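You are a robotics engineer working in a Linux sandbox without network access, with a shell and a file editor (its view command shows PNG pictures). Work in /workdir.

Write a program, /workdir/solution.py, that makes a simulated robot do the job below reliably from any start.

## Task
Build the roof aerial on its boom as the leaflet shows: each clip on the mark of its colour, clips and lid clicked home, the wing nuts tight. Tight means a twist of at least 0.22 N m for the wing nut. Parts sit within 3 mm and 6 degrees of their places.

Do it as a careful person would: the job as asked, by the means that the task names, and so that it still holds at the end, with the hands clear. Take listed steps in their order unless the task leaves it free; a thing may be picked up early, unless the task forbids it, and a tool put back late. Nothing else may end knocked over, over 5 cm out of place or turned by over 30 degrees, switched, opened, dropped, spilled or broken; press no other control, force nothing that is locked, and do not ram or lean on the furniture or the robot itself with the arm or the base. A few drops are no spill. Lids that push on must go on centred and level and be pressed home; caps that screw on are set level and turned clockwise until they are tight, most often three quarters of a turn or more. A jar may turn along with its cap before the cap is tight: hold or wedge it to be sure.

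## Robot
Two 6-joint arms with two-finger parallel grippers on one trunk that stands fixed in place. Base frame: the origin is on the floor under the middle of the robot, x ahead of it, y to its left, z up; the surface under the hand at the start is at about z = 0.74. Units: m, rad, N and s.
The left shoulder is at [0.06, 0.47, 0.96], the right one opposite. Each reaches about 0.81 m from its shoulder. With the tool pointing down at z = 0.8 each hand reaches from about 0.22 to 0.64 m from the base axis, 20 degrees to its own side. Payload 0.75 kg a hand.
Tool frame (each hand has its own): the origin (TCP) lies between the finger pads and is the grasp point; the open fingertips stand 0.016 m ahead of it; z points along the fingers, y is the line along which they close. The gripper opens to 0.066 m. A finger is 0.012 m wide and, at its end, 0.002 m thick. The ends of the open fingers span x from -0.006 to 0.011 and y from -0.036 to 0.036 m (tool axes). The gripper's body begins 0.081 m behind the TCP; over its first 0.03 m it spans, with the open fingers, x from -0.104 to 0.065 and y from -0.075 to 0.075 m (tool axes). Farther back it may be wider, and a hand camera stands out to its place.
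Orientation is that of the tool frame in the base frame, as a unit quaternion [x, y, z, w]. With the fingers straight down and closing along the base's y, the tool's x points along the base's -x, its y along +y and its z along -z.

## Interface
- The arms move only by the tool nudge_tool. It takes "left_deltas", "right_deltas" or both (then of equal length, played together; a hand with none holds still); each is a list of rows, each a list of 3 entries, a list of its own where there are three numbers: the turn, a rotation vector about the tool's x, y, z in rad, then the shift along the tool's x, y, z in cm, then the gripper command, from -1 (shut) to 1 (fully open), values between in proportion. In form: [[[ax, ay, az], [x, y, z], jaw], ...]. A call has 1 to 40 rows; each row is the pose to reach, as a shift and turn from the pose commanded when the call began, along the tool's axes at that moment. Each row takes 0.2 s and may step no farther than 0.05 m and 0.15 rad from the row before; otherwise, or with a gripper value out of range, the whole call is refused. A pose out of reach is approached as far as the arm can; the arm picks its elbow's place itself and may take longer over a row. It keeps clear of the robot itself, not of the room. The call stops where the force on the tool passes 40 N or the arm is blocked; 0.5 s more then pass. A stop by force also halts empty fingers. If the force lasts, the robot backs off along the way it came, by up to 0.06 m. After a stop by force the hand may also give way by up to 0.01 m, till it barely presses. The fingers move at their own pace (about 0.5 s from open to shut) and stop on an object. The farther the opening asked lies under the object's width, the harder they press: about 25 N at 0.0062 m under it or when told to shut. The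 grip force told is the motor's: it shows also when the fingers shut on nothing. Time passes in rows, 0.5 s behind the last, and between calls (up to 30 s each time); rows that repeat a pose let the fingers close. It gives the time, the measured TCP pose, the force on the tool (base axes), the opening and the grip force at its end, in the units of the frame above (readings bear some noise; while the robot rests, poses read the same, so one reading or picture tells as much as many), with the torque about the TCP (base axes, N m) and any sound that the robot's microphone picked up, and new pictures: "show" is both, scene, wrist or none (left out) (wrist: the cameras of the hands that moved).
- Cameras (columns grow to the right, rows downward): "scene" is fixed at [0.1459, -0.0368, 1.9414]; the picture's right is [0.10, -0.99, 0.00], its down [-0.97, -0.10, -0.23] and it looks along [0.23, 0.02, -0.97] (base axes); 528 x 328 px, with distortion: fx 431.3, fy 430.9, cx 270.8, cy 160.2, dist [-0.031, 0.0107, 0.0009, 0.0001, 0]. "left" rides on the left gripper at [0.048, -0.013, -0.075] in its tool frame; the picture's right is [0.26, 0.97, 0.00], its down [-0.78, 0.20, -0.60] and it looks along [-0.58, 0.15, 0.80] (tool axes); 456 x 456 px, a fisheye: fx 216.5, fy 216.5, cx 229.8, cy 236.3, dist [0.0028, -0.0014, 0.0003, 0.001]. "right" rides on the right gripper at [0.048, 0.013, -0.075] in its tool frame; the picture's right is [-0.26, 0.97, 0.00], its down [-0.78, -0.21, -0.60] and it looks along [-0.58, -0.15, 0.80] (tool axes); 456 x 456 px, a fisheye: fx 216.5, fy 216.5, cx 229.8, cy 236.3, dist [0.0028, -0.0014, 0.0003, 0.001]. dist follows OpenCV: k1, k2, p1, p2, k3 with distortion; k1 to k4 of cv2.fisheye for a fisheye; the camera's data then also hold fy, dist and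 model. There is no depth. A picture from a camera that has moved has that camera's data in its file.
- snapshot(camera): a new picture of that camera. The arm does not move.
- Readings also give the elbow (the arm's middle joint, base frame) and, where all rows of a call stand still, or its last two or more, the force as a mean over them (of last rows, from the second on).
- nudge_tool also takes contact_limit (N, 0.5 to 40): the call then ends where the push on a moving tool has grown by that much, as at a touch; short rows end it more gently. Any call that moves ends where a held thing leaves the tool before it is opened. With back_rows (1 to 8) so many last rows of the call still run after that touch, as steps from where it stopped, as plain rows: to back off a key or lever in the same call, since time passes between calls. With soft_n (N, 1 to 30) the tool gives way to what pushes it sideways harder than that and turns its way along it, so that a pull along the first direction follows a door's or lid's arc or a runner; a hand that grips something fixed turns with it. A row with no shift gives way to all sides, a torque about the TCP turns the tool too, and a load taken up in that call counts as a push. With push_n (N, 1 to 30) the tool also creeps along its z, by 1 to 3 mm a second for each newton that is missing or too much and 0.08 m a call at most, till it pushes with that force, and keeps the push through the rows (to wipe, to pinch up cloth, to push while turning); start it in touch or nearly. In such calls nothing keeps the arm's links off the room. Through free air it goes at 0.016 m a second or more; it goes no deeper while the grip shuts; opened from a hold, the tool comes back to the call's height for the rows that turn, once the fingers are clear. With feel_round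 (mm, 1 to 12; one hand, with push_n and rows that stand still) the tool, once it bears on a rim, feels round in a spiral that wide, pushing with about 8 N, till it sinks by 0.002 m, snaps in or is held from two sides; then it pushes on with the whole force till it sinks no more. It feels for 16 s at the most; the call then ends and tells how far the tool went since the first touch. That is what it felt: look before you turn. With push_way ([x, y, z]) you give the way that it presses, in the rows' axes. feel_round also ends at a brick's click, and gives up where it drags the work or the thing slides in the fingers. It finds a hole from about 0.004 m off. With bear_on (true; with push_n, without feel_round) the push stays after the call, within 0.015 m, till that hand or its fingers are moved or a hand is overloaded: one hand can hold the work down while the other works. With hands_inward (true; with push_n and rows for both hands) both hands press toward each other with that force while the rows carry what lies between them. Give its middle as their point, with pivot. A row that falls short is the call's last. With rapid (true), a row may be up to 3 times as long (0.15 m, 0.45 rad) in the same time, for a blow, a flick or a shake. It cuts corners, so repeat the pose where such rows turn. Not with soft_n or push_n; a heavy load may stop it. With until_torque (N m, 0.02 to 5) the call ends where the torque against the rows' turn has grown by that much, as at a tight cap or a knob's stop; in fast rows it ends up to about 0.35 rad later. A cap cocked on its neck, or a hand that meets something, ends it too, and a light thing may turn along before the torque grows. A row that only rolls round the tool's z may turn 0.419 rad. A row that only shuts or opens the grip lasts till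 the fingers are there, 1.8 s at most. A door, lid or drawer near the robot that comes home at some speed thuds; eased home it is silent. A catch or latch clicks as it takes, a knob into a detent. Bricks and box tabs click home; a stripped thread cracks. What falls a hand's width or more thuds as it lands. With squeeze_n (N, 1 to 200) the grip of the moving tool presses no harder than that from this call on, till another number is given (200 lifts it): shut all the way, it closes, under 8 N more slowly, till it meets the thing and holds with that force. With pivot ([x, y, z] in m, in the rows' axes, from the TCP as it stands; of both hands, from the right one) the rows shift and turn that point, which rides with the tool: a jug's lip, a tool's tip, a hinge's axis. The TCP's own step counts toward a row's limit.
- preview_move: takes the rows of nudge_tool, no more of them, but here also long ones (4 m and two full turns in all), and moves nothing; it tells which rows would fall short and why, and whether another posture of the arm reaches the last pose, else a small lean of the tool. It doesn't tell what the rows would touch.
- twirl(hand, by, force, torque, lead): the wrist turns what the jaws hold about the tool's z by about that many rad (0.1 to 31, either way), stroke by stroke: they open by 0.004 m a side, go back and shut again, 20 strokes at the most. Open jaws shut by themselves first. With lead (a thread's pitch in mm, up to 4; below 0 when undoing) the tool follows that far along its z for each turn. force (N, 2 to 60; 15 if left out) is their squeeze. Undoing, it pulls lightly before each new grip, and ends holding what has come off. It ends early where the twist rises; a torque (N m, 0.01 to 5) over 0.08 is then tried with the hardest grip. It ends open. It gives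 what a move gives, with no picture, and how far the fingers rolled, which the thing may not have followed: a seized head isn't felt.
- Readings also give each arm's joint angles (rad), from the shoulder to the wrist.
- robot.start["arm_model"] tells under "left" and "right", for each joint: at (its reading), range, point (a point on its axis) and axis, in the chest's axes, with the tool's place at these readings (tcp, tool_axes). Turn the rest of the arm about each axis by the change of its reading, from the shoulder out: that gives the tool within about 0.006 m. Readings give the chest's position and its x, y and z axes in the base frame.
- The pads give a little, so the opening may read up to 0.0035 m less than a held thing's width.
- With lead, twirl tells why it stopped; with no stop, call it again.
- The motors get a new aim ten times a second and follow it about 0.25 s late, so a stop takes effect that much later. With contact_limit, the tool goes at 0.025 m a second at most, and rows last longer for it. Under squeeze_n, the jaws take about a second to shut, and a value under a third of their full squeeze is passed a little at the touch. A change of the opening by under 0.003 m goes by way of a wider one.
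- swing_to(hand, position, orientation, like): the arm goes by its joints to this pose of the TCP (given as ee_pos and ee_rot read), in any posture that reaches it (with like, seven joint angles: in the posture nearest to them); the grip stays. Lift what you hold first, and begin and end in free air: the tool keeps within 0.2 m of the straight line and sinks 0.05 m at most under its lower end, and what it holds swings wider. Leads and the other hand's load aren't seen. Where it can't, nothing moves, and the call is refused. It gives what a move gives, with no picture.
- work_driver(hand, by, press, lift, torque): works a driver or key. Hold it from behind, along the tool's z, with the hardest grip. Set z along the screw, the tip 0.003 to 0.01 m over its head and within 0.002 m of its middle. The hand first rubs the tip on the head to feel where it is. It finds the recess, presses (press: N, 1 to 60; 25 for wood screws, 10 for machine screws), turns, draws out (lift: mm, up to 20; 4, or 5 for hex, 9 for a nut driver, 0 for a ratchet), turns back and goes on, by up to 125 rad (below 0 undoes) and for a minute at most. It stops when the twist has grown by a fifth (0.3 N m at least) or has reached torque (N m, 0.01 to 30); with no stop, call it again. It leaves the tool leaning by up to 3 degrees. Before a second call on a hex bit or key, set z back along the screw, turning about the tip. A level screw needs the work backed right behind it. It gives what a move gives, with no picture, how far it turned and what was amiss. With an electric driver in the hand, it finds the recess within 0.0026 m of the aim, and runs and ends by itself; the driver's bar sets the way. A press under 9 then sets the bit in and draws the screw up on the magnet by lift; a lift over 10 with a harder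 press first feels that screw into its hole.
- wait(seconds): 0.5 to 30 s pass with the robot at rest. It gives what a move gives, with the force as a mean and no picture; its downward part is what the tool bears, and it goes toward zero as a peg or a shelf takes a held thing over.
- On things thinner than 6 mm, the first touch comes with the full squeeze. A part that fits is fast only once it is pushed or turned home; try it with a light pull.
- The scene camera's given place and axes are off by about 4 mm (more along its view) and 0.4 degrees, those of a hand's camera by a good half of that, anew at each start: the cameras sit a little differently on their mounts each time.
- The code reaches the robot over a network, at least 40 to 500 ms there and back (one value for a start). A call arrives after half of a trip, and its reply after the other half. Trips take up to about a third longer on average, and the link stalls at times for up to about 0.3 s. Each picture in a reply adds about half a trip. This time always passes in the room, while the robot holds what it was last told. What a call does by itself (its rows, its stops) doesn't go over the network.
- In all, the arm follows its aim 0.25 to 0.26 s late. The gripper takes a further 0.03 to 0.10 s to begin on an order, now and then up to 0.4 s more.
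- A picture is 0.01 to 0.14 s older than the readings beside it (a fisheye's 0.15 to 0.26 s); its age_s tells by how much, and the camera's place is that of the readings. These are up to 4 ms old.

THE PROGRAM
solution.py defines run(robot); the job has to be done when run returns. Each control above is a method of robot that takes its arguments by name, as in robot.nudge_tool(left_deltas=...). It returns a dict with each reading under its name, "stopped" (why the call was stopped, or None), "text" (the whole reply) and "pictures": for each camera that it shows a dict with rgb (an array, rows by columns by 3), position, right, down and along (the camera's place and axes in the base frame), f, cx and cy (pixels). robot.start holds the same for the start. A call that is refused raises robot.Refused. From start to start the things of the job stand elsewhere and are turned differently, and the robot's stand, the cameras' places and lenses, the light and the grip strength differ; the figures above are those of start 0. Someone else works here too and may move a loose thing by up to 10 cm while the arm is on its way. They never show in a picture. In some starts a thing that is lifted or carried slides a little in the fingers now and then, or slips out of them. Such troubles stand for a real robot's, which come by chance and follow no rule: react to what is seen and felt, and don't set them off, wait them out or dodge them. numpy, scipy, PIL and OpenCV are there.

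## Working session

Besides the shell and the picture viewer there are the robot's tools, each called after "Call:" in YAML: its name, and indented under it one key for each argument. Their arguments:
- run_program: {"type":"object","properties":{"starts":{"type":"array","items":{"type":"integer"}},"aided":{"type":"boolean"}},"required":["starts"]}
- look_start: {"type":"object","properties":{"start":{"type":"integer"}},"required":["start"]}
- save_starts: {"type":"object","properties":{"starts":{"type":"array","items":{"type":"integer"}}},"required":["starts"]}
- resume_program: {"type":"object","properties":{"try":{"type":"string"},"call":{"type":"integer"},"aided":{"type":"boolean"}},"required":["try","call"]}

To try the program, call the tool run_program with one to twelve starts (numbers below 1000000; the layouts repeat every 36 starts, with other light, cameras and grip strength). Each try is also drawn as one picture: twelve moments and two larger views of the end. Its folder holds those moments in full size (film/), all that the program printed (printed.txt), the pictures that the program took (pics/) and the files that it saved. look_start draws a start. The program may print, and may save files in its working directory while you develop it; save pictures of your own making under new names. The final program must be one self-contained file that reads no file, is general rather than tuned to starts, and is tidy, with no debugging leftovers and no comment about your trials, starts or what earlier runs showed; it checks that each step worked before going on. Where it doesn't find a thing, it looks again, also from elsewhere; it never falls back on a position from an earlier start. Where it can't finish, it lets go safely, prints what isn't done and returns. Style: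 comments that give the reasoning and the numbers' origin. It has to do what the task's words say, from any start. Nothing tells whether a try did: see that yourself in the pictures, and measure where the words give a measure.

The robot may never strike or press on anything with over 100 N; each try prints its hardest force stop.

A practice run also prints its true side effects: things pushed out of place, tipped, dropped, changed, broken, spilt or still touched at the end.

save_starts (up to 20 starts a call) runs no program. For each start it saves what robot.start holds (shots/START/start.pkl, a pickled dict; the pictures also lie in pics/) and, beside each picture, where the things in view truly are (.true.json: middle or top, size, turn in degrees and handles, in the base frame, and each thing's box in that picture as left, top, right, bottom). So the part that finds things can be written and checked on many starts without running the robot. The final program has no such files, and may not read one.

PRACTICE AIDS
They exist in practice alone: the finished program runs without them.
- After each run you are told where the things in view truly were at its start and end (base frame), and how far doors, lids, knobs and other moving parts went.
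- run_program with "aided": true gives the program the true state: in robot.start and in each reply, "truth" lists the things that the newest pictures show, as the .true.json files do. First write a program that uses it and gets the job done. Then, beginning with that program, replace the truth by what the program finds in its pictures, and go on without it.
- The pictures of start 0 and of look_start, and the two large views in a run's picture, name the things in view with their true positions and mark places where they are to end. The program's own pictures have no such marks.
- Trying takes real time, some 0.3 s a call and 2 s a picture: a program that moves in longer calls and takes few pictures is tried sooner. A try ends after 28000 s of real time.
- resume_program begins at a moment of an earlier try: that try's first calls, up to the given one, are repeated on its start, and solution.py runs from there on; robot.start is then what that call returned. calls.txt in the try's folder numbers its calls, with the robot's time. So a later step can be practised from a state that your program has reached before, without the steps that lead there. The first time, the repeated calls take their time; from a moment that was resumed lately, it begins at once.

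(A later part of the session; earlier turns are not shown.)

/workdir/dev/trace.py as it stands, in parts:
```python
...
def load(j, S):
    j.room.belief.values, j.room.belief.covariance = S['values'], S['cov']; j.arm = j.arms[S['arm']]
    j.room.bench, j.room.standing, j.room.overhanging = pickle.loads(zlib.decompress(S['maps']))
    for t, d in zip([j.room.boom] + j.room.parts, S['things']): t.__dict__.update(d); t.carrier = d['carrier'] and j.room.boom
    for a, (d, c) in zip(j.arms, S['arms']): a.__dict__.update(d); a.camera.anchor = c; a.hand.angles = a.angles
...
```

```bash
cd /workdir; head -22 runs/021_start37/trace.txt | cut -c1-150; echo; grep -B3 -A3 '\* None' runs/021_start37/trace.txt | cut -c1-150; echo; sed -n '/wing nut 1/,$p' runs/021_start37/trace.txt | cut -c1-150 | head -24
```

```text
35 == t57 red director right tilt 20 w16 firm 1 slide 0 cost 1.0
38   look free w28.1 boom 1.00 part 0.64 0.38 true [-114. -187.   13.] 15.0/0 err [ 0.1 -0.1  0.5] -0/0 
47   look held w14.9 boom 0.99 part 0.79 0.33 true [-115. -188.   54.] 15.0/1 err [ 0.3  0.9 -0.3] -0/3 
49   look held w14.9 boom 0.93 part 0.78 0.36 true [-108.  -64.   39.] -30.0/4 err [ 0.7  0.4 -0.4] -0/2 
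54 == t116 red director left tilt 10 w16 firm 1 slide 0 cost 0.7
58   BADLOOK free w28.1 boom 0.97 part 0.15 0.10 true [-125. -146.   13.] -29.0/0 err [17.3 82.7  0.6] -1/0 
58 !!! move it is not where it was
68 find red director True [ 308.4 -133.6  740. ]
68 == t160 red director right tilt 20 w16 firm 1 slide 0 cost 1.0
72   look free w27.7 boom 0.93 part 0.91 0.58 true [-125. -146.   13.] -29.0/0 err [-0.7 -0.5  0.6] 0/0 
80   look held w14.9 boom 0.98 part 0.95 0.43 true [-122. -146.   56.] -29.0/1 err [-0.6  0.2  0.4] 0/1 
82   look held w14.9 boom 0.96 part 0.79 0.39 true [ 0.  1. 78.] 90.0/1 err [-0.6  0.2 -0.5] 1/1 off [ 1.5 28.   1. ]
86   look held w14.9 boom 0.95 part 0.85 0.39 true [ 0. -1. 65.] 89.0/1 err [ 0.3  0.8 -0.7] 1/1 off [ 0.3 14.8  0.6]
89   * snap 
90   press True click True Fz [0.3, 2.2, 3.0, 5.1, 3.9] [ 1.1 -0.4  0.5]
94   look free w27.7 boom 0.99 part 0.81 0.47 true [ 0.  0. 50.] 90.0/0 err [ 0.   0.8 -1.3] 0/3 off [ 1.5 -0.8  2.8]
94 == t205 green director right tilt 0 w16 firm 1 slide 0 cost 0.6
97   look free w27.7 boom 0.00 part 0.82 0.49 true [ -50. -456.   13.] 3.0/0 err [ 0.1 -1.1 -0. ] 0/0 
103   look held w14.9 boom 0.00 part 0.82 0.30 true [ -50. -456.   54.] 3.0/0 err [ 0.6 -1.4 -0.3] 0/1 
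105   look held w14.9 boom 0.95 part 0.74 0.31 true [   0. -132.   77.] 90.0/2 err [ 0.3 -0.3 -1.4] 0/4 off [ 0.9 26.1  3.6]
107   look held w14.9 boom 0.99 part 0.81 0.36 true [   0. -132.   67.] 90.0/2 err [-0.  -0.3 -1. ] 0/2 off [ 0.6 16.5  1.8]
109   * snap 

269   look free w28.1 boom 0.95 part 0.71 0.30 true [   0. -264.   50.] -90.0/0 err [ 1.  -0.6 -2.2] 1/0 off [ 1.  -1.7  0.8]
269 == t488 orange director right tilt 12 w16 firm 0 slide 0 cost 2.2
272   look free w28.1 boom 0.82 part 0.89 0.33 true [-159. -405.   13.] 1.0/0 err [-1.6 -1.   1.2] 0/0 
278   * None stopped in row 1 (right hand): the force on the tool passed its limit at 40 N (t
280   look held w14.9 boom 0.91 part 0.57 0.29 true [-162. -405.   53.] 1.0/13 err [-0.2 -0.1  0.1] 2/16 
282   look held w14.9 boom 0.00 part 0.59 0.38 true [ -34. -353.   39.] -75.0/10 err [ 1.8 -1.1 -2.5] 1/7 
287 == t520 lid right tilt 20 w9 firm 0 slide 0 cost 2.7
--
356 == t621 dipole left tilt 0 w40 firm 1 slide 0 cost 0.0
360   look free w52.1 boom 0.89 part 0.90 0.46 true [ -5. 406.  18.] -89.0/0 err [ 1.1 -0.7 -1.3] -0/0 
369   look held w0.0 boom 0.94 part 0.60 0.39 true [ -6. 403.  18.] -89.0/0 err [ 0.6 -0.   0.7] -1/10 
370   * None stopped in row 1 (left hand): the held thing left the tool; the commanded pose i
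370 !!! move stopped in row 1 (left hand): the held thing left the tool; the commanded pose is now the measured one
380 find dipole True [426.5 417.8 740. ]
380 == t664 dipole left tilt 0 w40 firm 1 slide 0 cost 0.0
--
483 == t820 strap left tilt 0 w26 firm 1 slide 0 cost 0.0
486   look free w37.6 boom 0.00 part 0.91 0.66 true [ 74. 518.   7.] 153.0/0 err [-1.7  1.7  0.4] 0/0 
497   look held w0.0 boom 0.00 part 0.63 0.59 true [ 74. 519.   7.] 155.0/0 err [-5.3  3.4 18.5] 1/19 
498   * None stopped in row 1 (left hand): the held thing left the tool; the commanded pose i
498 !!! move stopped in row 1 (left hand): the held thing left the tool; the commanded pose is now the measured one
508 find strap True [505.8 535.4 740. ]
508 == t859 strap left tilt 0 w26 firm 1 slide 0 cost 0.0

537 == t903 wing nut 1 left tilt 0 w15 firm 1 slide 0 cost 0.6
540   look free w27.1 boom 0.88 part 0.88 0.63 true [-132.  200.   11.] 53.0/0 err [-1.2 -0.2  1.8] 1/0 
549   look held w13.9 boom 0.88 part 0.80 0.35 true [-132.  200.   51.] 53.0/0 err [-0.5  0.7  3.5] 1/1 
551   look held w13.9 boom 0.00 part 0.74 0.30 true [-106.  208.   35.] 75.0/1 err [-1.1  1.1  3.4] -0/1 
556 == t932 wing nut 1 left tilt 0 w15 firm 1 slide 0 cost 0.6
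559   look free w26.7 boom 0.00 part 0.81 0.63 true [-108.  207.   11.] 75.0/0 err [-1.2  1.   1.5] -0/0 
566   BADLOOK held w13.9 boom 0.00 part 0.64 0.19 true [-108.  207.   50.] 75.0/0 err [-0.   0.6  1.3] 0/0 
566 !!! move it is not seen in the hand
568   look held w13.9 boom 0.00 part 0.83 0.39 true [-92. 192.  37.] -91.0/0 err [-0.9  0.7  1.3] 0/0 
573 == t962 wing nut 1 left tilt 0 w15 firm 1 slide 0 cost 0.5
576   look free w26.7 boom 0.00 part 0.82 0.60 true [-91. 191.  11.] -90.0/0 err [-1.5  0.5  1.4] 1/0 
585   BADLOOK held w13.9 boom 0.00 part 0.64 0.10 true [-91. 189.  52.] -90.0/0 err [0.1 2.  0.5] 1/0 
585 !!! move it is not seen in the hand
587   look held w13.9 boom 0.79 part 0.66 0.20 true [-138.  207.   36.] -46.0/1 err [ 0.9 -0.1  0.3] 1/8 
592 == t997 wing nut 1 left tilt 0 w15 firm 1 slide 0 cost 0.5
595   look free w26.7 boom 0.94 part 0.88 0.59 true [-140.  210.   11.] -46.0/0 err [-1.5  0.1  2.3] 0/0 
606   BADLOOK held w13.9 boom 0.76 part 0.74 0.19 true [-140.  209.   50.] -46.0/1 err [0.3 0.5 3.2] -0/0 
606 !!! move it is not seen in the hand
608   look held w13.9 boom 0.00 part 0.71 0.20 true [-156.  176.   37.] -45.0/0 err [ 1.4 -0.8 -1. ] 1/11 
614 == t1028 wing nut 1 left tilt 0 w15 firm 1 slide 0 cost 0.5
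617   look free w26.7 boom 0.87 part 0.85 0.57 true [-158.  178.   11.] -46.0/0 err [-0.7  0.5  2.5] 0/0 
624   BADLOOK held w13.9 boom 0.00 part 0.70 0.17 true [-157.  179.   50.] -46.0/0 err [-1.4  1.4  2.5] 0/0 
624 !!! move it is not seen in the hand
626   BADLOOK held w13.9 boom 0.89 part 0.65 0.18 true [-139.  207.   38.] -45.0/1 err [-1.3  1.1  1.5] -0/0 
```

```bash
cd /workdir && grep -B3 -A2 '!!!' runs/021_start51/trace.txt | cut -c1-150 | head -14; sed -n '/wing nut/,$p' runs/021_start51/trace.txt | cut -c1-150 | tail -22; echo; sed -n '/dipole/,$p' runs/021_start52/trace.txt | cut -c1-150 | head -9; python3 -c "
import pickle
L=pickle.load(open('runs/021_start37/log.pkl','rb'))
for n,k,o in L[275:280]: print(o['right_ee_pos'],o['right_contact_force'],o['right_grip_width'],o['stopped'])
"; grep -h press runs/021_start*/trace.txt | cut -c1-100 | awk 'NR%3==0'
```

```text
281   look held w14.8 boom 0.96 part 0.69 0.30 true [  -1. -267.   81.] -91.0/0 err [-0.4  0.7 -1.3] -0/1 off [ 2.6 30.2  1.1]
286   look held w14.8 boom 0.99 part 0.64 0.20 true [   1. -263.   65.] -90.0/1 err [ 0.4 -1.  -1.1] -2/8 off [ 0.5 14.6  8.1]
288   BADLOOK held w14.8 boom 0.95 part 0.86 0.17 true [   0. -263.   65.] -88.0/7 err [ 0.4 -1.3 -1.1] -3/0 off [ 0.5 14.4  0.4]
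288 !!! move it is not seen in the hand
290   look held w14.8 boom 0.00 part 0.58 0.30 true [  11. -345.   41.] -72.0/7 err [ 0.  -1.4 -1.2] -2/4 
295 == t524 white director right tilt 0 w16 firm 1 slide 0 cost 0.5
--
416   look held w14.8 boom 0.88 part 0.62 0.35 true [ -2. -87.  74.] -93.0/2 err [ 4.5 -2.2 -7.8] 3/11 off [ 5.  16.9 10.3]
421   look held w14.8 boom 0.98 part 0.56 0.38 true [ -1. -85.  78.] -92.0/10 err [ 3.5 -1.3 -6.8] 2/5 off [ 3.9 21.7  3.9]
426   look held w14.8 boom 0.99 part 0.59 0.40 true [ -6. -88.  65.] -93.0/14 err [ 3.9 -1.7 -7.5] 3/2 off [2.4 8.  1.7]
426 !!! move out of reach
428   look held w14.8 boom 0.81 part 0.80 0.34 true [  42. -329.   42.] -77.0/17 err [ 3.3 -1.7 -6.8] 2/1 
434 == t744 yellow director right tilt 0 w16 firm 1 slide 0 cost 0.5
--
783 !!! move it is not seen in the hand
785   look held w13.7 boom 0.75 part 0.81 0.32 true [-74. 196.  37.] 151.0/0 err [-0.5 -0.3  1.4] -1/1 
791 == t1325 wing nut 1 left tilt 0 w15 firm 1 slide 0 cost 0.5
794   look free w26.9 boom 0.91 part 0.91 0.64 true [-73. 197.  11.] 150.0/0 err [-1.3 -0.8  1.3] -0/0 
802   look held w13.7 boom 0.83 part 0.89 0.31 true [-75. 198.  52.] 151.0/0 err [-0.3 -0.3  1.6] -1/0 
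804   look held w13.7 boom 0.96 part 0.88 0.22 true [ -1. 122.  93.] 150.0/1 err [ 0.1  0.4 -1.1] -1/0 off [ 1.  24.   0.5]
808   look held w13.7 boom 0.98 part 0.94 0.20 true [  0. 123.  80.] 151.0/2 err [ 0.8 -0.1 -1.4] -1/1 off [ 1.3 10.7  0.5]
812   look held w13.7 boom 0.97 part 0.78 0.20 true [  0. 122.  80.] 150.0/2 err [-0.5 -0.2  1.6] 0/1 off [ 0.5 13.7  0.5]
816   look held w13.7 boom 0.94 part 0.91 0.23 true [  1. 122.  74.] 150.0/0 err [-0.2  0.5 -0.7] -1/1 off [0.8 5.4 1.4]
816   press True click False Fz [-2.0, 5.0, 10.5, 7.2] [0.8 5.4 1.4]
906   * None stopped in row 7 (left hand): the torque grew by the amount asked; the commanded
910   tight [-0.03, -0.01, -0.01, -0.24, 0.13, 0.41, 0.51, 0.08]
914   BADLOOK free w26.9 boom 0.91 part 0.69 0.13 true [  0. 122.  68.] 119.0/0 err [-0.1 -0.8 -0.1] -27/0 off [ 0.9 -0.   1.4]
914 !!! move it does not sit right
921 find wing nut 1 True [389.3 -62.8 740. ]
921 == t1549 wing nut 2 left tilt 20 w15 firm 0 slide 0 cost 1.8
924   look free w26.9 boom 0.00 part 0.91 0.53 true [143. 377.  11.] 4.0/0 err [-0.8  2.4 -2. ] -0/0 
935   look held w13.7 boom 0.00 part 0.57 0.25 true [144. 377.  54.] 4.0/0 err [ 0.6  0.8 -2.9] -20/11 
937   BADLOOK held w13.7 boom 0.00 part 0.31 0.11 true [164. 311.  34.] 5.0/11 err [ 0.4  1.1 -2.7] -20/0 
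937 !!! move it is not seen in the hand
939   BADLOOK held w13.7 boom 0.00 part 0.37 0.14 true [166. 312.  37.] 5.0/12 err [ 0.4 -0.3 -2.7] -20/0 
939 !!! build it is not seen in the hand

358 == t619 dipole left tilt 0 w40 firm 1 slide 0 cost 0.0
362   look free w52.0 boom 0.00 part 0.92 0.52 true [-18. 436.  18.] -97.0/0 err [-1.4  1.4  1.2] -0/0 
373   look held w39.4 boom 0.00 part 0.92 0.47 true [-17. 437.  60.] -97.0/0 err [-1.   1.3  0.6] -0/0 
374   * None stopped in row 9 (left hand): the held thing left the tool; the commanded pose i
374 !!! move stopped in row 9 (left hand): the held thing left the tool; the commanded pose is now the measured one
384 find dipole False False
390 find dipole True [456. 443. 740.]
390 == t689 dipole left tilt 0 w40 firm 1 slide 0 cost 0.0
393   BADLOOK free w51.5 boom 0.00 part 0.36 0.12 true [ 17. 434.  20.] -105.0/90 err [ 1.3  6.  -1.8] -4/0 
[0.2815, -0.394, 0.7908] [-2.9, -0.7, 0.9] 0.0281 None
[0.2762, -0.3941, 0.7709] [1.0, 0.5, 0.7] 0.0281 None
[0.2776, -0.3934, 0.7713] [-2.9, -0.1, 0.6] 0.0281 None
[0.2775, -0.3935, 0.7723] [-0.7, 0.2, 12.2] 0.0149 stopped in row 1 (right hand): the force on the tool passed its limit at 40 N (the readings are from after the stop); the commanded pose is now the measured one
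[0.2765, -0.3938, 0.8109] [-0.1, -0.1, -3.8] 0.0149 None
159   press True click True Fz [1.5, 2.8, 5.4, 7.4] [ 0.7 -0.6  0.4]
265   press True click True Fz [-1.9, 6.3, 15.1, 17.7, 10.6] [ 1.6 -2.1  0.6]
427   press True click True Fz [-1.3, 1.5, 4.5, 14.8, 7.2] [ 1.  -1.9  0.2]
479   press True click False Fz [0.8, 7.0, 11.3, 9.9] [0.6 0.1 0.6]
114   press True click True Fz [0.4, -0.1, 1.7, 8.8, 2.7] [ 1.3 -1.7  0.5]
198   press True click True Fz [-1.6, 3.9, 6.1, 8.9] [ 0.3 -1.7  0.2]
414   press False click False Fz [17.1, 15.9, 17.8, 5.3, 3.5] [ 5.5 -3.7  6.2]
508   press True click True Fz [-0.1, 8.6, 8.3, 12.0, 4.4] [ 2.  -2.3  0.4]
644   press False click False Fz [-3.9, 18.9, 21.3, 18.4] [ 6.6 15.7  6.2]
816   press True click False Fz [-2.0, 5.0, 10.5, 7.2] [0.8 5.4 1.4]
156   press True click True Fz [0.6, 2.2, 4.5, 15.0, 2.7] [ 0.7 -2.   0.3]
301   press True click True Fz [-1.5, 0.0, 3.9, 12.5, 10.2] [ 0.7 -1.7  0.3]
```

```bash
cd /workdir && ls && ls dev runs | head -100 && wc -l src/*.py && cat src/10_geometry.py
```

```text
dev
pics
runs
shots
solution.py
src
start0
tmp
dev:
ba1.py
ba2.py
cam.py
col.py
col2.py
e1.py
e2.py
e3.py
e4.py
fing.py
geo.py
k1.py
k2.py
k3.py
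k4.py
lay.py
lib0.py
logwrap.py
mk.sh
ov.py
plot.py
recon.py
reg.py
reg2.py
rp.py
sim.py
t1.py
t2.py
t3.py
t4.py
t5.py
t6.py
t7.py
trace.py
x1.py
x2.py
x3.py
x4.py
x5.py
xa.py

runs:
002_start1
004_start0
005_start0
005_start36
006_start0
007_start0
008_start11
008_start13
008_start17
008_start2
008_start22
008_start28
008_start33
008_start5
009_start11
009_start17
009_start2
009_start33
010_start0
011_start0
012_start0
013_start0
014_start0
015_start0
016_start0
017_start0
018_start0
019_start36
019_start37
019_start38
019_start39
019_start40
019_start41
019_start42
019_start43
019_start44
019_start45
019_start46
019_start47
020_start38
021_start37
021_start51
021_start52
021_start59
  334 src/10_geometry.py
  233 src/20_pictures.py
  123 src/30_belief.py
  130 src/40_arm.py
  198 src/50_room.py
   70 src/55_parts.py
  204 src/60_plan.py
  322 src/70_job.py
 1614 total
"""Builds the roof aerial on its boom, in the order of the leaflet.

The arms' own readings are some degrees off, while the pegs and studs allow about a
millimetre. So everything is measured by the hand cameras: a solid model of each part
is fitted to the edges in the pictures, and one Kalman filter keeps the parts' poses
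together with the errors of the arms. A part that cannot be taken to its seat with
one grip is set down on a bare patch of the table and taken anew, by either hand.

Poses are 4 x 4 matrices. Lengths are in metres, except in the drawings of the parts.
"""
import collections
import functools
import itertools

import cv2
import numpy as np
from scipy.spatial.transform import Rotation

MM = 0.001
DEGREE = np.pi / 180
TABLE = 0.74


# ---------------------------------------------------------------- poses

inv = np.linalg.inv
norm = np.linalg.norm


def pose(shift=(0, 0, 0), turn=(0, 0, 0)):
    matrix = np.eye(4)
    matrix[:3, :3] = cv2.Rodrigues(np.array(turn, float))[0]
    matrix[:3, 3] = shift
    return matrix


def about_z(angle):
    return pose(turn=(0, 0, angle))


def raised(matrix, height):
    return pose((0, 0, height)) @ matrix


def apply(matrix, points):
    return points @ matrix[:3, :3].T + matrix[:3, 3]


def apart(first, second):
    return norm(first[:2, 3] - second[:2, 3])


def nudged(matrix, step):
    """The pose moved by a step (shift, then rotation vector) in its own axes."""
    return matrix @ pose(step[:3], step[3:])


def step_between(first, second):
    matrix = inv(first) @ second
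    return np.r_[matrix[:3, 3], Rotation.from_matrix(matrix[:3, :3]).as_rotvec()]


def adjoint(matrix):
    """Converts a small step in the pose's own axes into one in the outer frame."""
    axes, origin = matrix[:3, :3], matrix[:3, 3]
    return np.block([[axes, np.cross(origin, axes.T).T], [np.zeros((3, 3)), axes]])


def doubt(millimetres, degrees):
    """Standard deviations of a pose, along and about its own axes."""
    return np.r_[np.ones(3) * millimetres * MM, np.ones(3) * degrees * DEGREE]


FINGERS_DOWN = pose(turn=(0, np.pi, 0))


# ---------------------------------------------------------------- solids

def loft(first, second, paint):
    """A convex solid between two outlines with equally many corners, given in mm."""
    return np.array(first, float) * MM, np.array(second, float) * MM, paint


def prism(outline, axis, low, high, paint):
    outline = np.array(outline, float)
    return loft(np.insert(outline, axis, low, 1), np.insert(outline, axis, high, 1), paint)


def rectangle(x0, x1, y0, y1, z):
    return [(x0, y0, z), (x1, y0, z), (x1, y1, z), (x0, y1, z)]


def box(x0, x1, y0, y1, z0, z1, paint):
    return loft(rectangle(x0, x1, y0, y1, z0), rectangle(x0, x1, y0, y1, z1), paint)


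def rod(start, end, radius, paint):
    along = np.subtract(end, start) / norm(np.subtract(end, start))
    across = np.cross(along, (0, 1, 0) if abs(along[2]) > 0.9 else (0, 0, 1))
    angles = np.arange(16)[:, None] * np.pi / 8
    ring = radius * (np.cos(angles) * across + np.sin(angles) * np.cross(along, across))
    return loft(start + ring, end + ring, paint)


def hole(y, z, radius):
    return rod((0, y, z - 0.1), (0, y, z + 0.02), radius, 'hole')


class Shape:
    """Convex solids, kept as planes (to cast rays) and as edges (to fit pictures)."""

    def __init__(self, solids):
        self.solids = solids
        normals, offsets, starts, ends, faces, firsts = [], [], [], [], [], [0]
        for low, high, _ in solids:
            count, i = len(low), np.arange(len(low))
            low_next, high_next = np.roll(low, -1, 0), np.roll(high, -1, 0)
            normal = np.vstack([np.cross(low_next - high, high_next - low),
                                np.cross(low[1] - low[0], low[2] - low[0]),
                                np.cross(high[1] - high[0], high[2] - high[0])])
            on_face = np.vstack([(low + high + low_next + high_next) / 4, low[0], high[0]])
            outward = np.sign(((on_face - (low + high).mean(0) / 2) * normal).sum(1))
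            normal *= (outward / norm(normal, axis=1))[:, None]
            normals.append(normal)
            offsets.append((normal * on_face).sum(1))
            starts += [low, low, high]
            ends += [high, low_next, high_next]
            faces += [firsts[-1] + np.c_[i, other]
                      for other in ((i - 1) % count, i * 0 + count, i * 0 + count + 1)]
            firsts.append(firsts[-1] + count + 2)
        self.normals, self.offsets = np.vstack(normals), np.concatenate(offsets)
        self.starts, self.ends, self.faces = np.vstack(starts), np.vstack(ends), np.vstack(faces)
        self.firsts = firsts[:-1]
        self.owners = np.repeat(np.arange(len(solids)), np.diff(firsts))
        self.paints = np.array([solid[2] for solid in solids])
        self.low, self.high = self.starts.min(0), self.starts.max(0)

    def cast(self, origin, rays):
        """The rays that come near: their numbers, and the range, paint and normal they hit."""
        with np.errstate(all='ignore'):
            near, far = np.sort([(self.low - origin) / rays, (self.high - origin) / rays], axis=0)
            chosen = np.flatnonzero(np.maximum(near.max(1), 0) < far.min(1))
            slope = rays[chosen] @ self.normals.T
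            ranges = (self.offsets - self.normals @ origin) / slope
        entries = np.where(slope < 0, ranges, -np.inf)
        enter = np.maximum.reduceat(entries, self.firsts, 1)
        leave = np.minimum.reduceat(np.where(slope >= 0, ranges, np.inf), self.firsts, 1)
        enter = np.where((enter < leave) & (enter > 0), enter, np.inf)
        solid = enter.argmin(1)
        face = np.where(self.owners == solid[:, None], entries, -np.inf).argmax(1)
        return chosen, enter.min(1), self.paints[solid], self.normals[face]

    def edges(self, eye):
        """Points, 0.5 mm apart, on the outlines and creases facing the eye; their steps."""
        facing = (self.normals @ eye > self.offsets)[self.faces]
        creased = self.normals[self.faces].prod(1).sum(1) < 0.9
        span = self.ends - self.starts
        shown = (facing.sum(1) == 1) | facing.all(1) & creased
        counts = np.round(norm(span, axis=1) / (0.5 * MM)).astype(int) * shown
        edge = np.repeat(np.arange(len(span)), counts)
        along = np.arange(len(edge)) - (np.cumsum(counts) - counts)[edge] + 0.5
        steps = span[edge] / counts[edge, None]
        return self.starts[edge] + steps * along[:, None], steps


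# ---------------------------------------------------------------- the kit
# Drawings in mm, measured in close pictures. Each part is drawn the way it sits on the
# boom: x across the boom, y along it toward the studs, z up from the part's foot. The
# polished rods are drawn as thin as they look, for their flanks mirror the table.

COLOURS = ('red', 'orange', 'yellow', 'green', 'blue', 'purple', 'white')
MARKS = {'black': 60, **{colour: -44 * i for i, colour in enumerate(COLOURS)}}
STUD_TOPS = {264: 75, 180: 75, 122: 66}
SIDES = (1, -1)


def boom_solids():
    solids = [box(-9, 9, -280, 280, 30, 48, 'alloy')]
    solids += [box(-9, 9, s * 280, s * 282, 30, 48, 'black') for s in SIDES]
    solids += [rod((0, y, 47), (0, y, top), 2.8, 'steel') for y, top in STUD_TOPS.items()]
    for colour, y in MARKS.items():
        solids += [box(s * 3.5, s * 9.1, y - 6, y + 6, 40, 48.1, colour) for s in SIDES]
        solids.append(hole(y, 48, 2))
    return solids


def cradle_solids():
    posts = ((-292, -276), (-161, -147), (88, 102), (262, 292))
    return [box(-22, 22, -292, 292, 0, 10, 'wood')] + [
        box(-18, 18, y0, y1, 10, 42, 'wood') for y0, y1 in posts]


def legs(half_length, paint):
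    return [box(s * 9.3, s * 14.4, -half_length, half_length, 0, 12, paint) for s in SIDES]


def director_solids(colour):
    reach = 92 - 4 * COLOURS.index(colour)
    return legs(8, colour) + [box(-14.4, 14.4, -8, 8, 12, 27, colour),
                              rod((-reach, 0, 21.3), (reach, 0, 21.3), 2.8, 'chrome')]


def dipole_solids():
    solids = legs(15, 'black') + [box(-25, 25, -20, 20, 12, 24.5, 'black'),
                                  box(-16, 16, -11, 11, 24, 25.6, 'board')]
    for s in SIDES:
        bend = [(s * (104.5 + 14 * np.sin(a)), s * 14 * np.cos(a), 18.5)
                for a in np.linspace(0, np.pi, 6)]
        course = [(-s * 104.5, s * 14, 18.5)] + bend
        solids += [rod(a, b, 2.2, 'chrome') for a, b in itertools.pairwise(course)]
        solids += [box(s * 21.4, s * 25, -20, 20, 24, 36, 'black'),
                   box(-25, 25, s * 16.4, s * 20, 24, 36, 'black')]
    return solids


def lid_solids():
    return [box(-25, 25, -20, 20, 6.3, 14.6, 'grey'), box(-21, 21, -16, 16, 0, 6.3, 'grey'),
            rod((0, 0, 14), (0, 0, 25), 4.5, 'chrome')]


def saddle_solids():
    solids = [box(-16, 16, -6, 6, 0, 5.7, 'black')]
    for s in SIDES:
        half = [(s * y, z) for y, z in ((6, 0), (55, 0), (55, 16), (20, 16), (6, 5.7))]
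        solids += [prism(half, 0, -16, 16, 'black'), hole(s * 42, 16, 3.2)]
    return solids


def strap_solids():
    solids = [box(-13, 13, -9.1, 9.1, 12, 15, 'brass')]
    for s in SIDES:
        slope = [(s * y, z) for y, z in ((9.1, 15), (20.3, 3), (19.3, 0), (8.1, 12))]
        solids += [prism(slope, 0, -13, 13, 'brass'), hole(s * 42, 3, 3.2),
                   box(-13, 13, s * 19.3, s * 55, 0, 3, 'brass')]
    return solids


def reflector_solids():
    return legs(13, 'black') + [box(-14.4, 14.4, -13, 13, 12, 18, 'black'),
                                box(-150, 150, -13, 13, 18, 21, 'alloy'), hole(0, 21, 3.3)]


def nut_solids():
    wing = ((5.9, 2.1), (16.5, 10.5), (16.6, 19.1), (14.1, 21.8), (9, 20.3), (5.9, 11.4))
    return [rod((0, 0, 0), (0, 0, 10), 7.6, 'steel'), hole(0, 10, 3)] + [
        prism([(s * y, z) for y, z in wing], 0, -2, 2, 'steel') for s in SIDES]


def finger_solids(opening, sections, paint):
    """Both fingers in the tool frame; a section's y counts outward from the pad."""
    solids = []
    for s in SIDES:
        pad = opening / MM / 2
        outlines = [rectangle(x0, x1, s * (pad + y0), s * (pad + y1), z)
                    for x0, x1, y0, y1, z in sections]
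        solids += [loft(a, b, paint) for a, b in itertools.pairwise(outlines)]
    return solids


# The tapered ends as the camera sees them, and a slightly larger cover of the whole finger.
FINGER_ENDS = ((-1.8, 8.2, 0, 2, 15.7), (-21.6, 19.2, 5.5, 26.1, -40))
FINGER_COVER = ((-2.6, 9, -0.6, 2.8, 16.5), (-23, 20.5, 3.5, 27, -40), (-23, 33, 4, 34, -50),
                (-23, 33, 4, 34, -81))


# ---------------------------------------------------------------- arm geometry
# From robot.start["arm_model"]: waist, shoulder and elbow, then a wrist whose three axes
# meet. The left arm counts its rolls the other way round.

HANDS = {'left': -1, 'right': 1}
UPPER_ARM, FOREARM, HAND_LENGTH = (0.06, 0, 0.30), 0.30, 0.1995
ELBOW_STRAIGHT = np.arctan2(UPPER_ARM[0], UPPER_ARM[2])


def shoulder(hand):
    return np.array([0.06, -0.47 * HANDS[hand], 0.96])


def joint_axes(hand):
    roll, pitch = (0, 0, HANDS[hand]), (0, 1, 0)
    return np.array([roll, pitch, pitch, roll, pitch, roll])


def joint_frames(hand, angles):
    """The frame of each joint; the last one is the tool's."""
    still = (0, 0, 0)
    links = (shoulder(hand), still, UPPER_ARM, (0, 0, FOREARM), still, (0, 0, HAND_LENGTH))
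    steps = map(pose, links, joint_axes(hand) * angles[:, None])
    return list(itertools.accumulate(steps, np.matmul))


def tool_pose(hand, angles):
    return joint_frames(hand, angles)[-1]


def joint_twists(hand, angles):
    """Columns: the step that a turn of each joint gives the tool, in the base frame."""
    return np.transpose([adjoint(frame)[:, 3:] @ axis for frame, axis
                         in zip(joint_frames(hand, angles), joint_axes(hand))])


def joint_angles(hand, poses):
    """Elbow-up angles for one tool pose or an array of them; NaN beyond the reach."""
    side, upper = HANDS[hand], norm(UPPER_ARM)
    wrist = poses[..., :3, 3] - HAND_LENGTH * poses[..., :3, 2] - shoulder(hand)
    x, y, z = np.moveaxis(wrist, -1, 0)
    cosine = (x * x + y * y + z * z - upper ** 2 - FOREARM ** 2) / (2 * upper * FOREARM)
    bend = np.arccos(np.where(abs(cosine) < 1, cosine, np.nan))
    waist = np.arctan2(y, x)
    lean = (np.arctan2(np.hypot(x, y), z)
            - np.arctan2(FOREARM * np.sin(bend), upper + FOREARM * np.cos(bend)))

    def mix(angle, first, second):
        cos, sin = np.cos(angle)[..., None], np.sin(angle)[..., None]
        return cos * first + sin * second, cos * second - sin * first

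    # The rows of the tool's orientation as seen from the forearm.
    outward, row_y = mix(waist, poses[..., 0, :3], poses[..., 1, :3])
    row_z, row_x = mix(lean + bend, poses[..., 2, :3], outward)
    return np.stack([side * waist, lean - ELBOW_STRAIGHT, bend + ELBOW_STRAIGHT,
                     side * np.arctan2(row_y[..., 2], row_x[..., 2]),
                     np.arccos(np.clip(row_z[..., 2], -1, 1)),
                     side * np.arctan2(row_z[..., 1], -row_z[..., 0])], -1)


def joint_loads(angles):
    """The arm's own weight on each joint, as about 1 with the arm stretched out."""
    slope = angles[1] + angles[2]
    hand = np.sin(slope + angles[4])
    elbow = np.sin(slope) + 0.2 * hand
    return np.array([0, (1.8 * np.sin(angles[1] + ELBOW_STRAIGHT) + elbow) / 2.3, elbow,
                     0, hand, 0])
```

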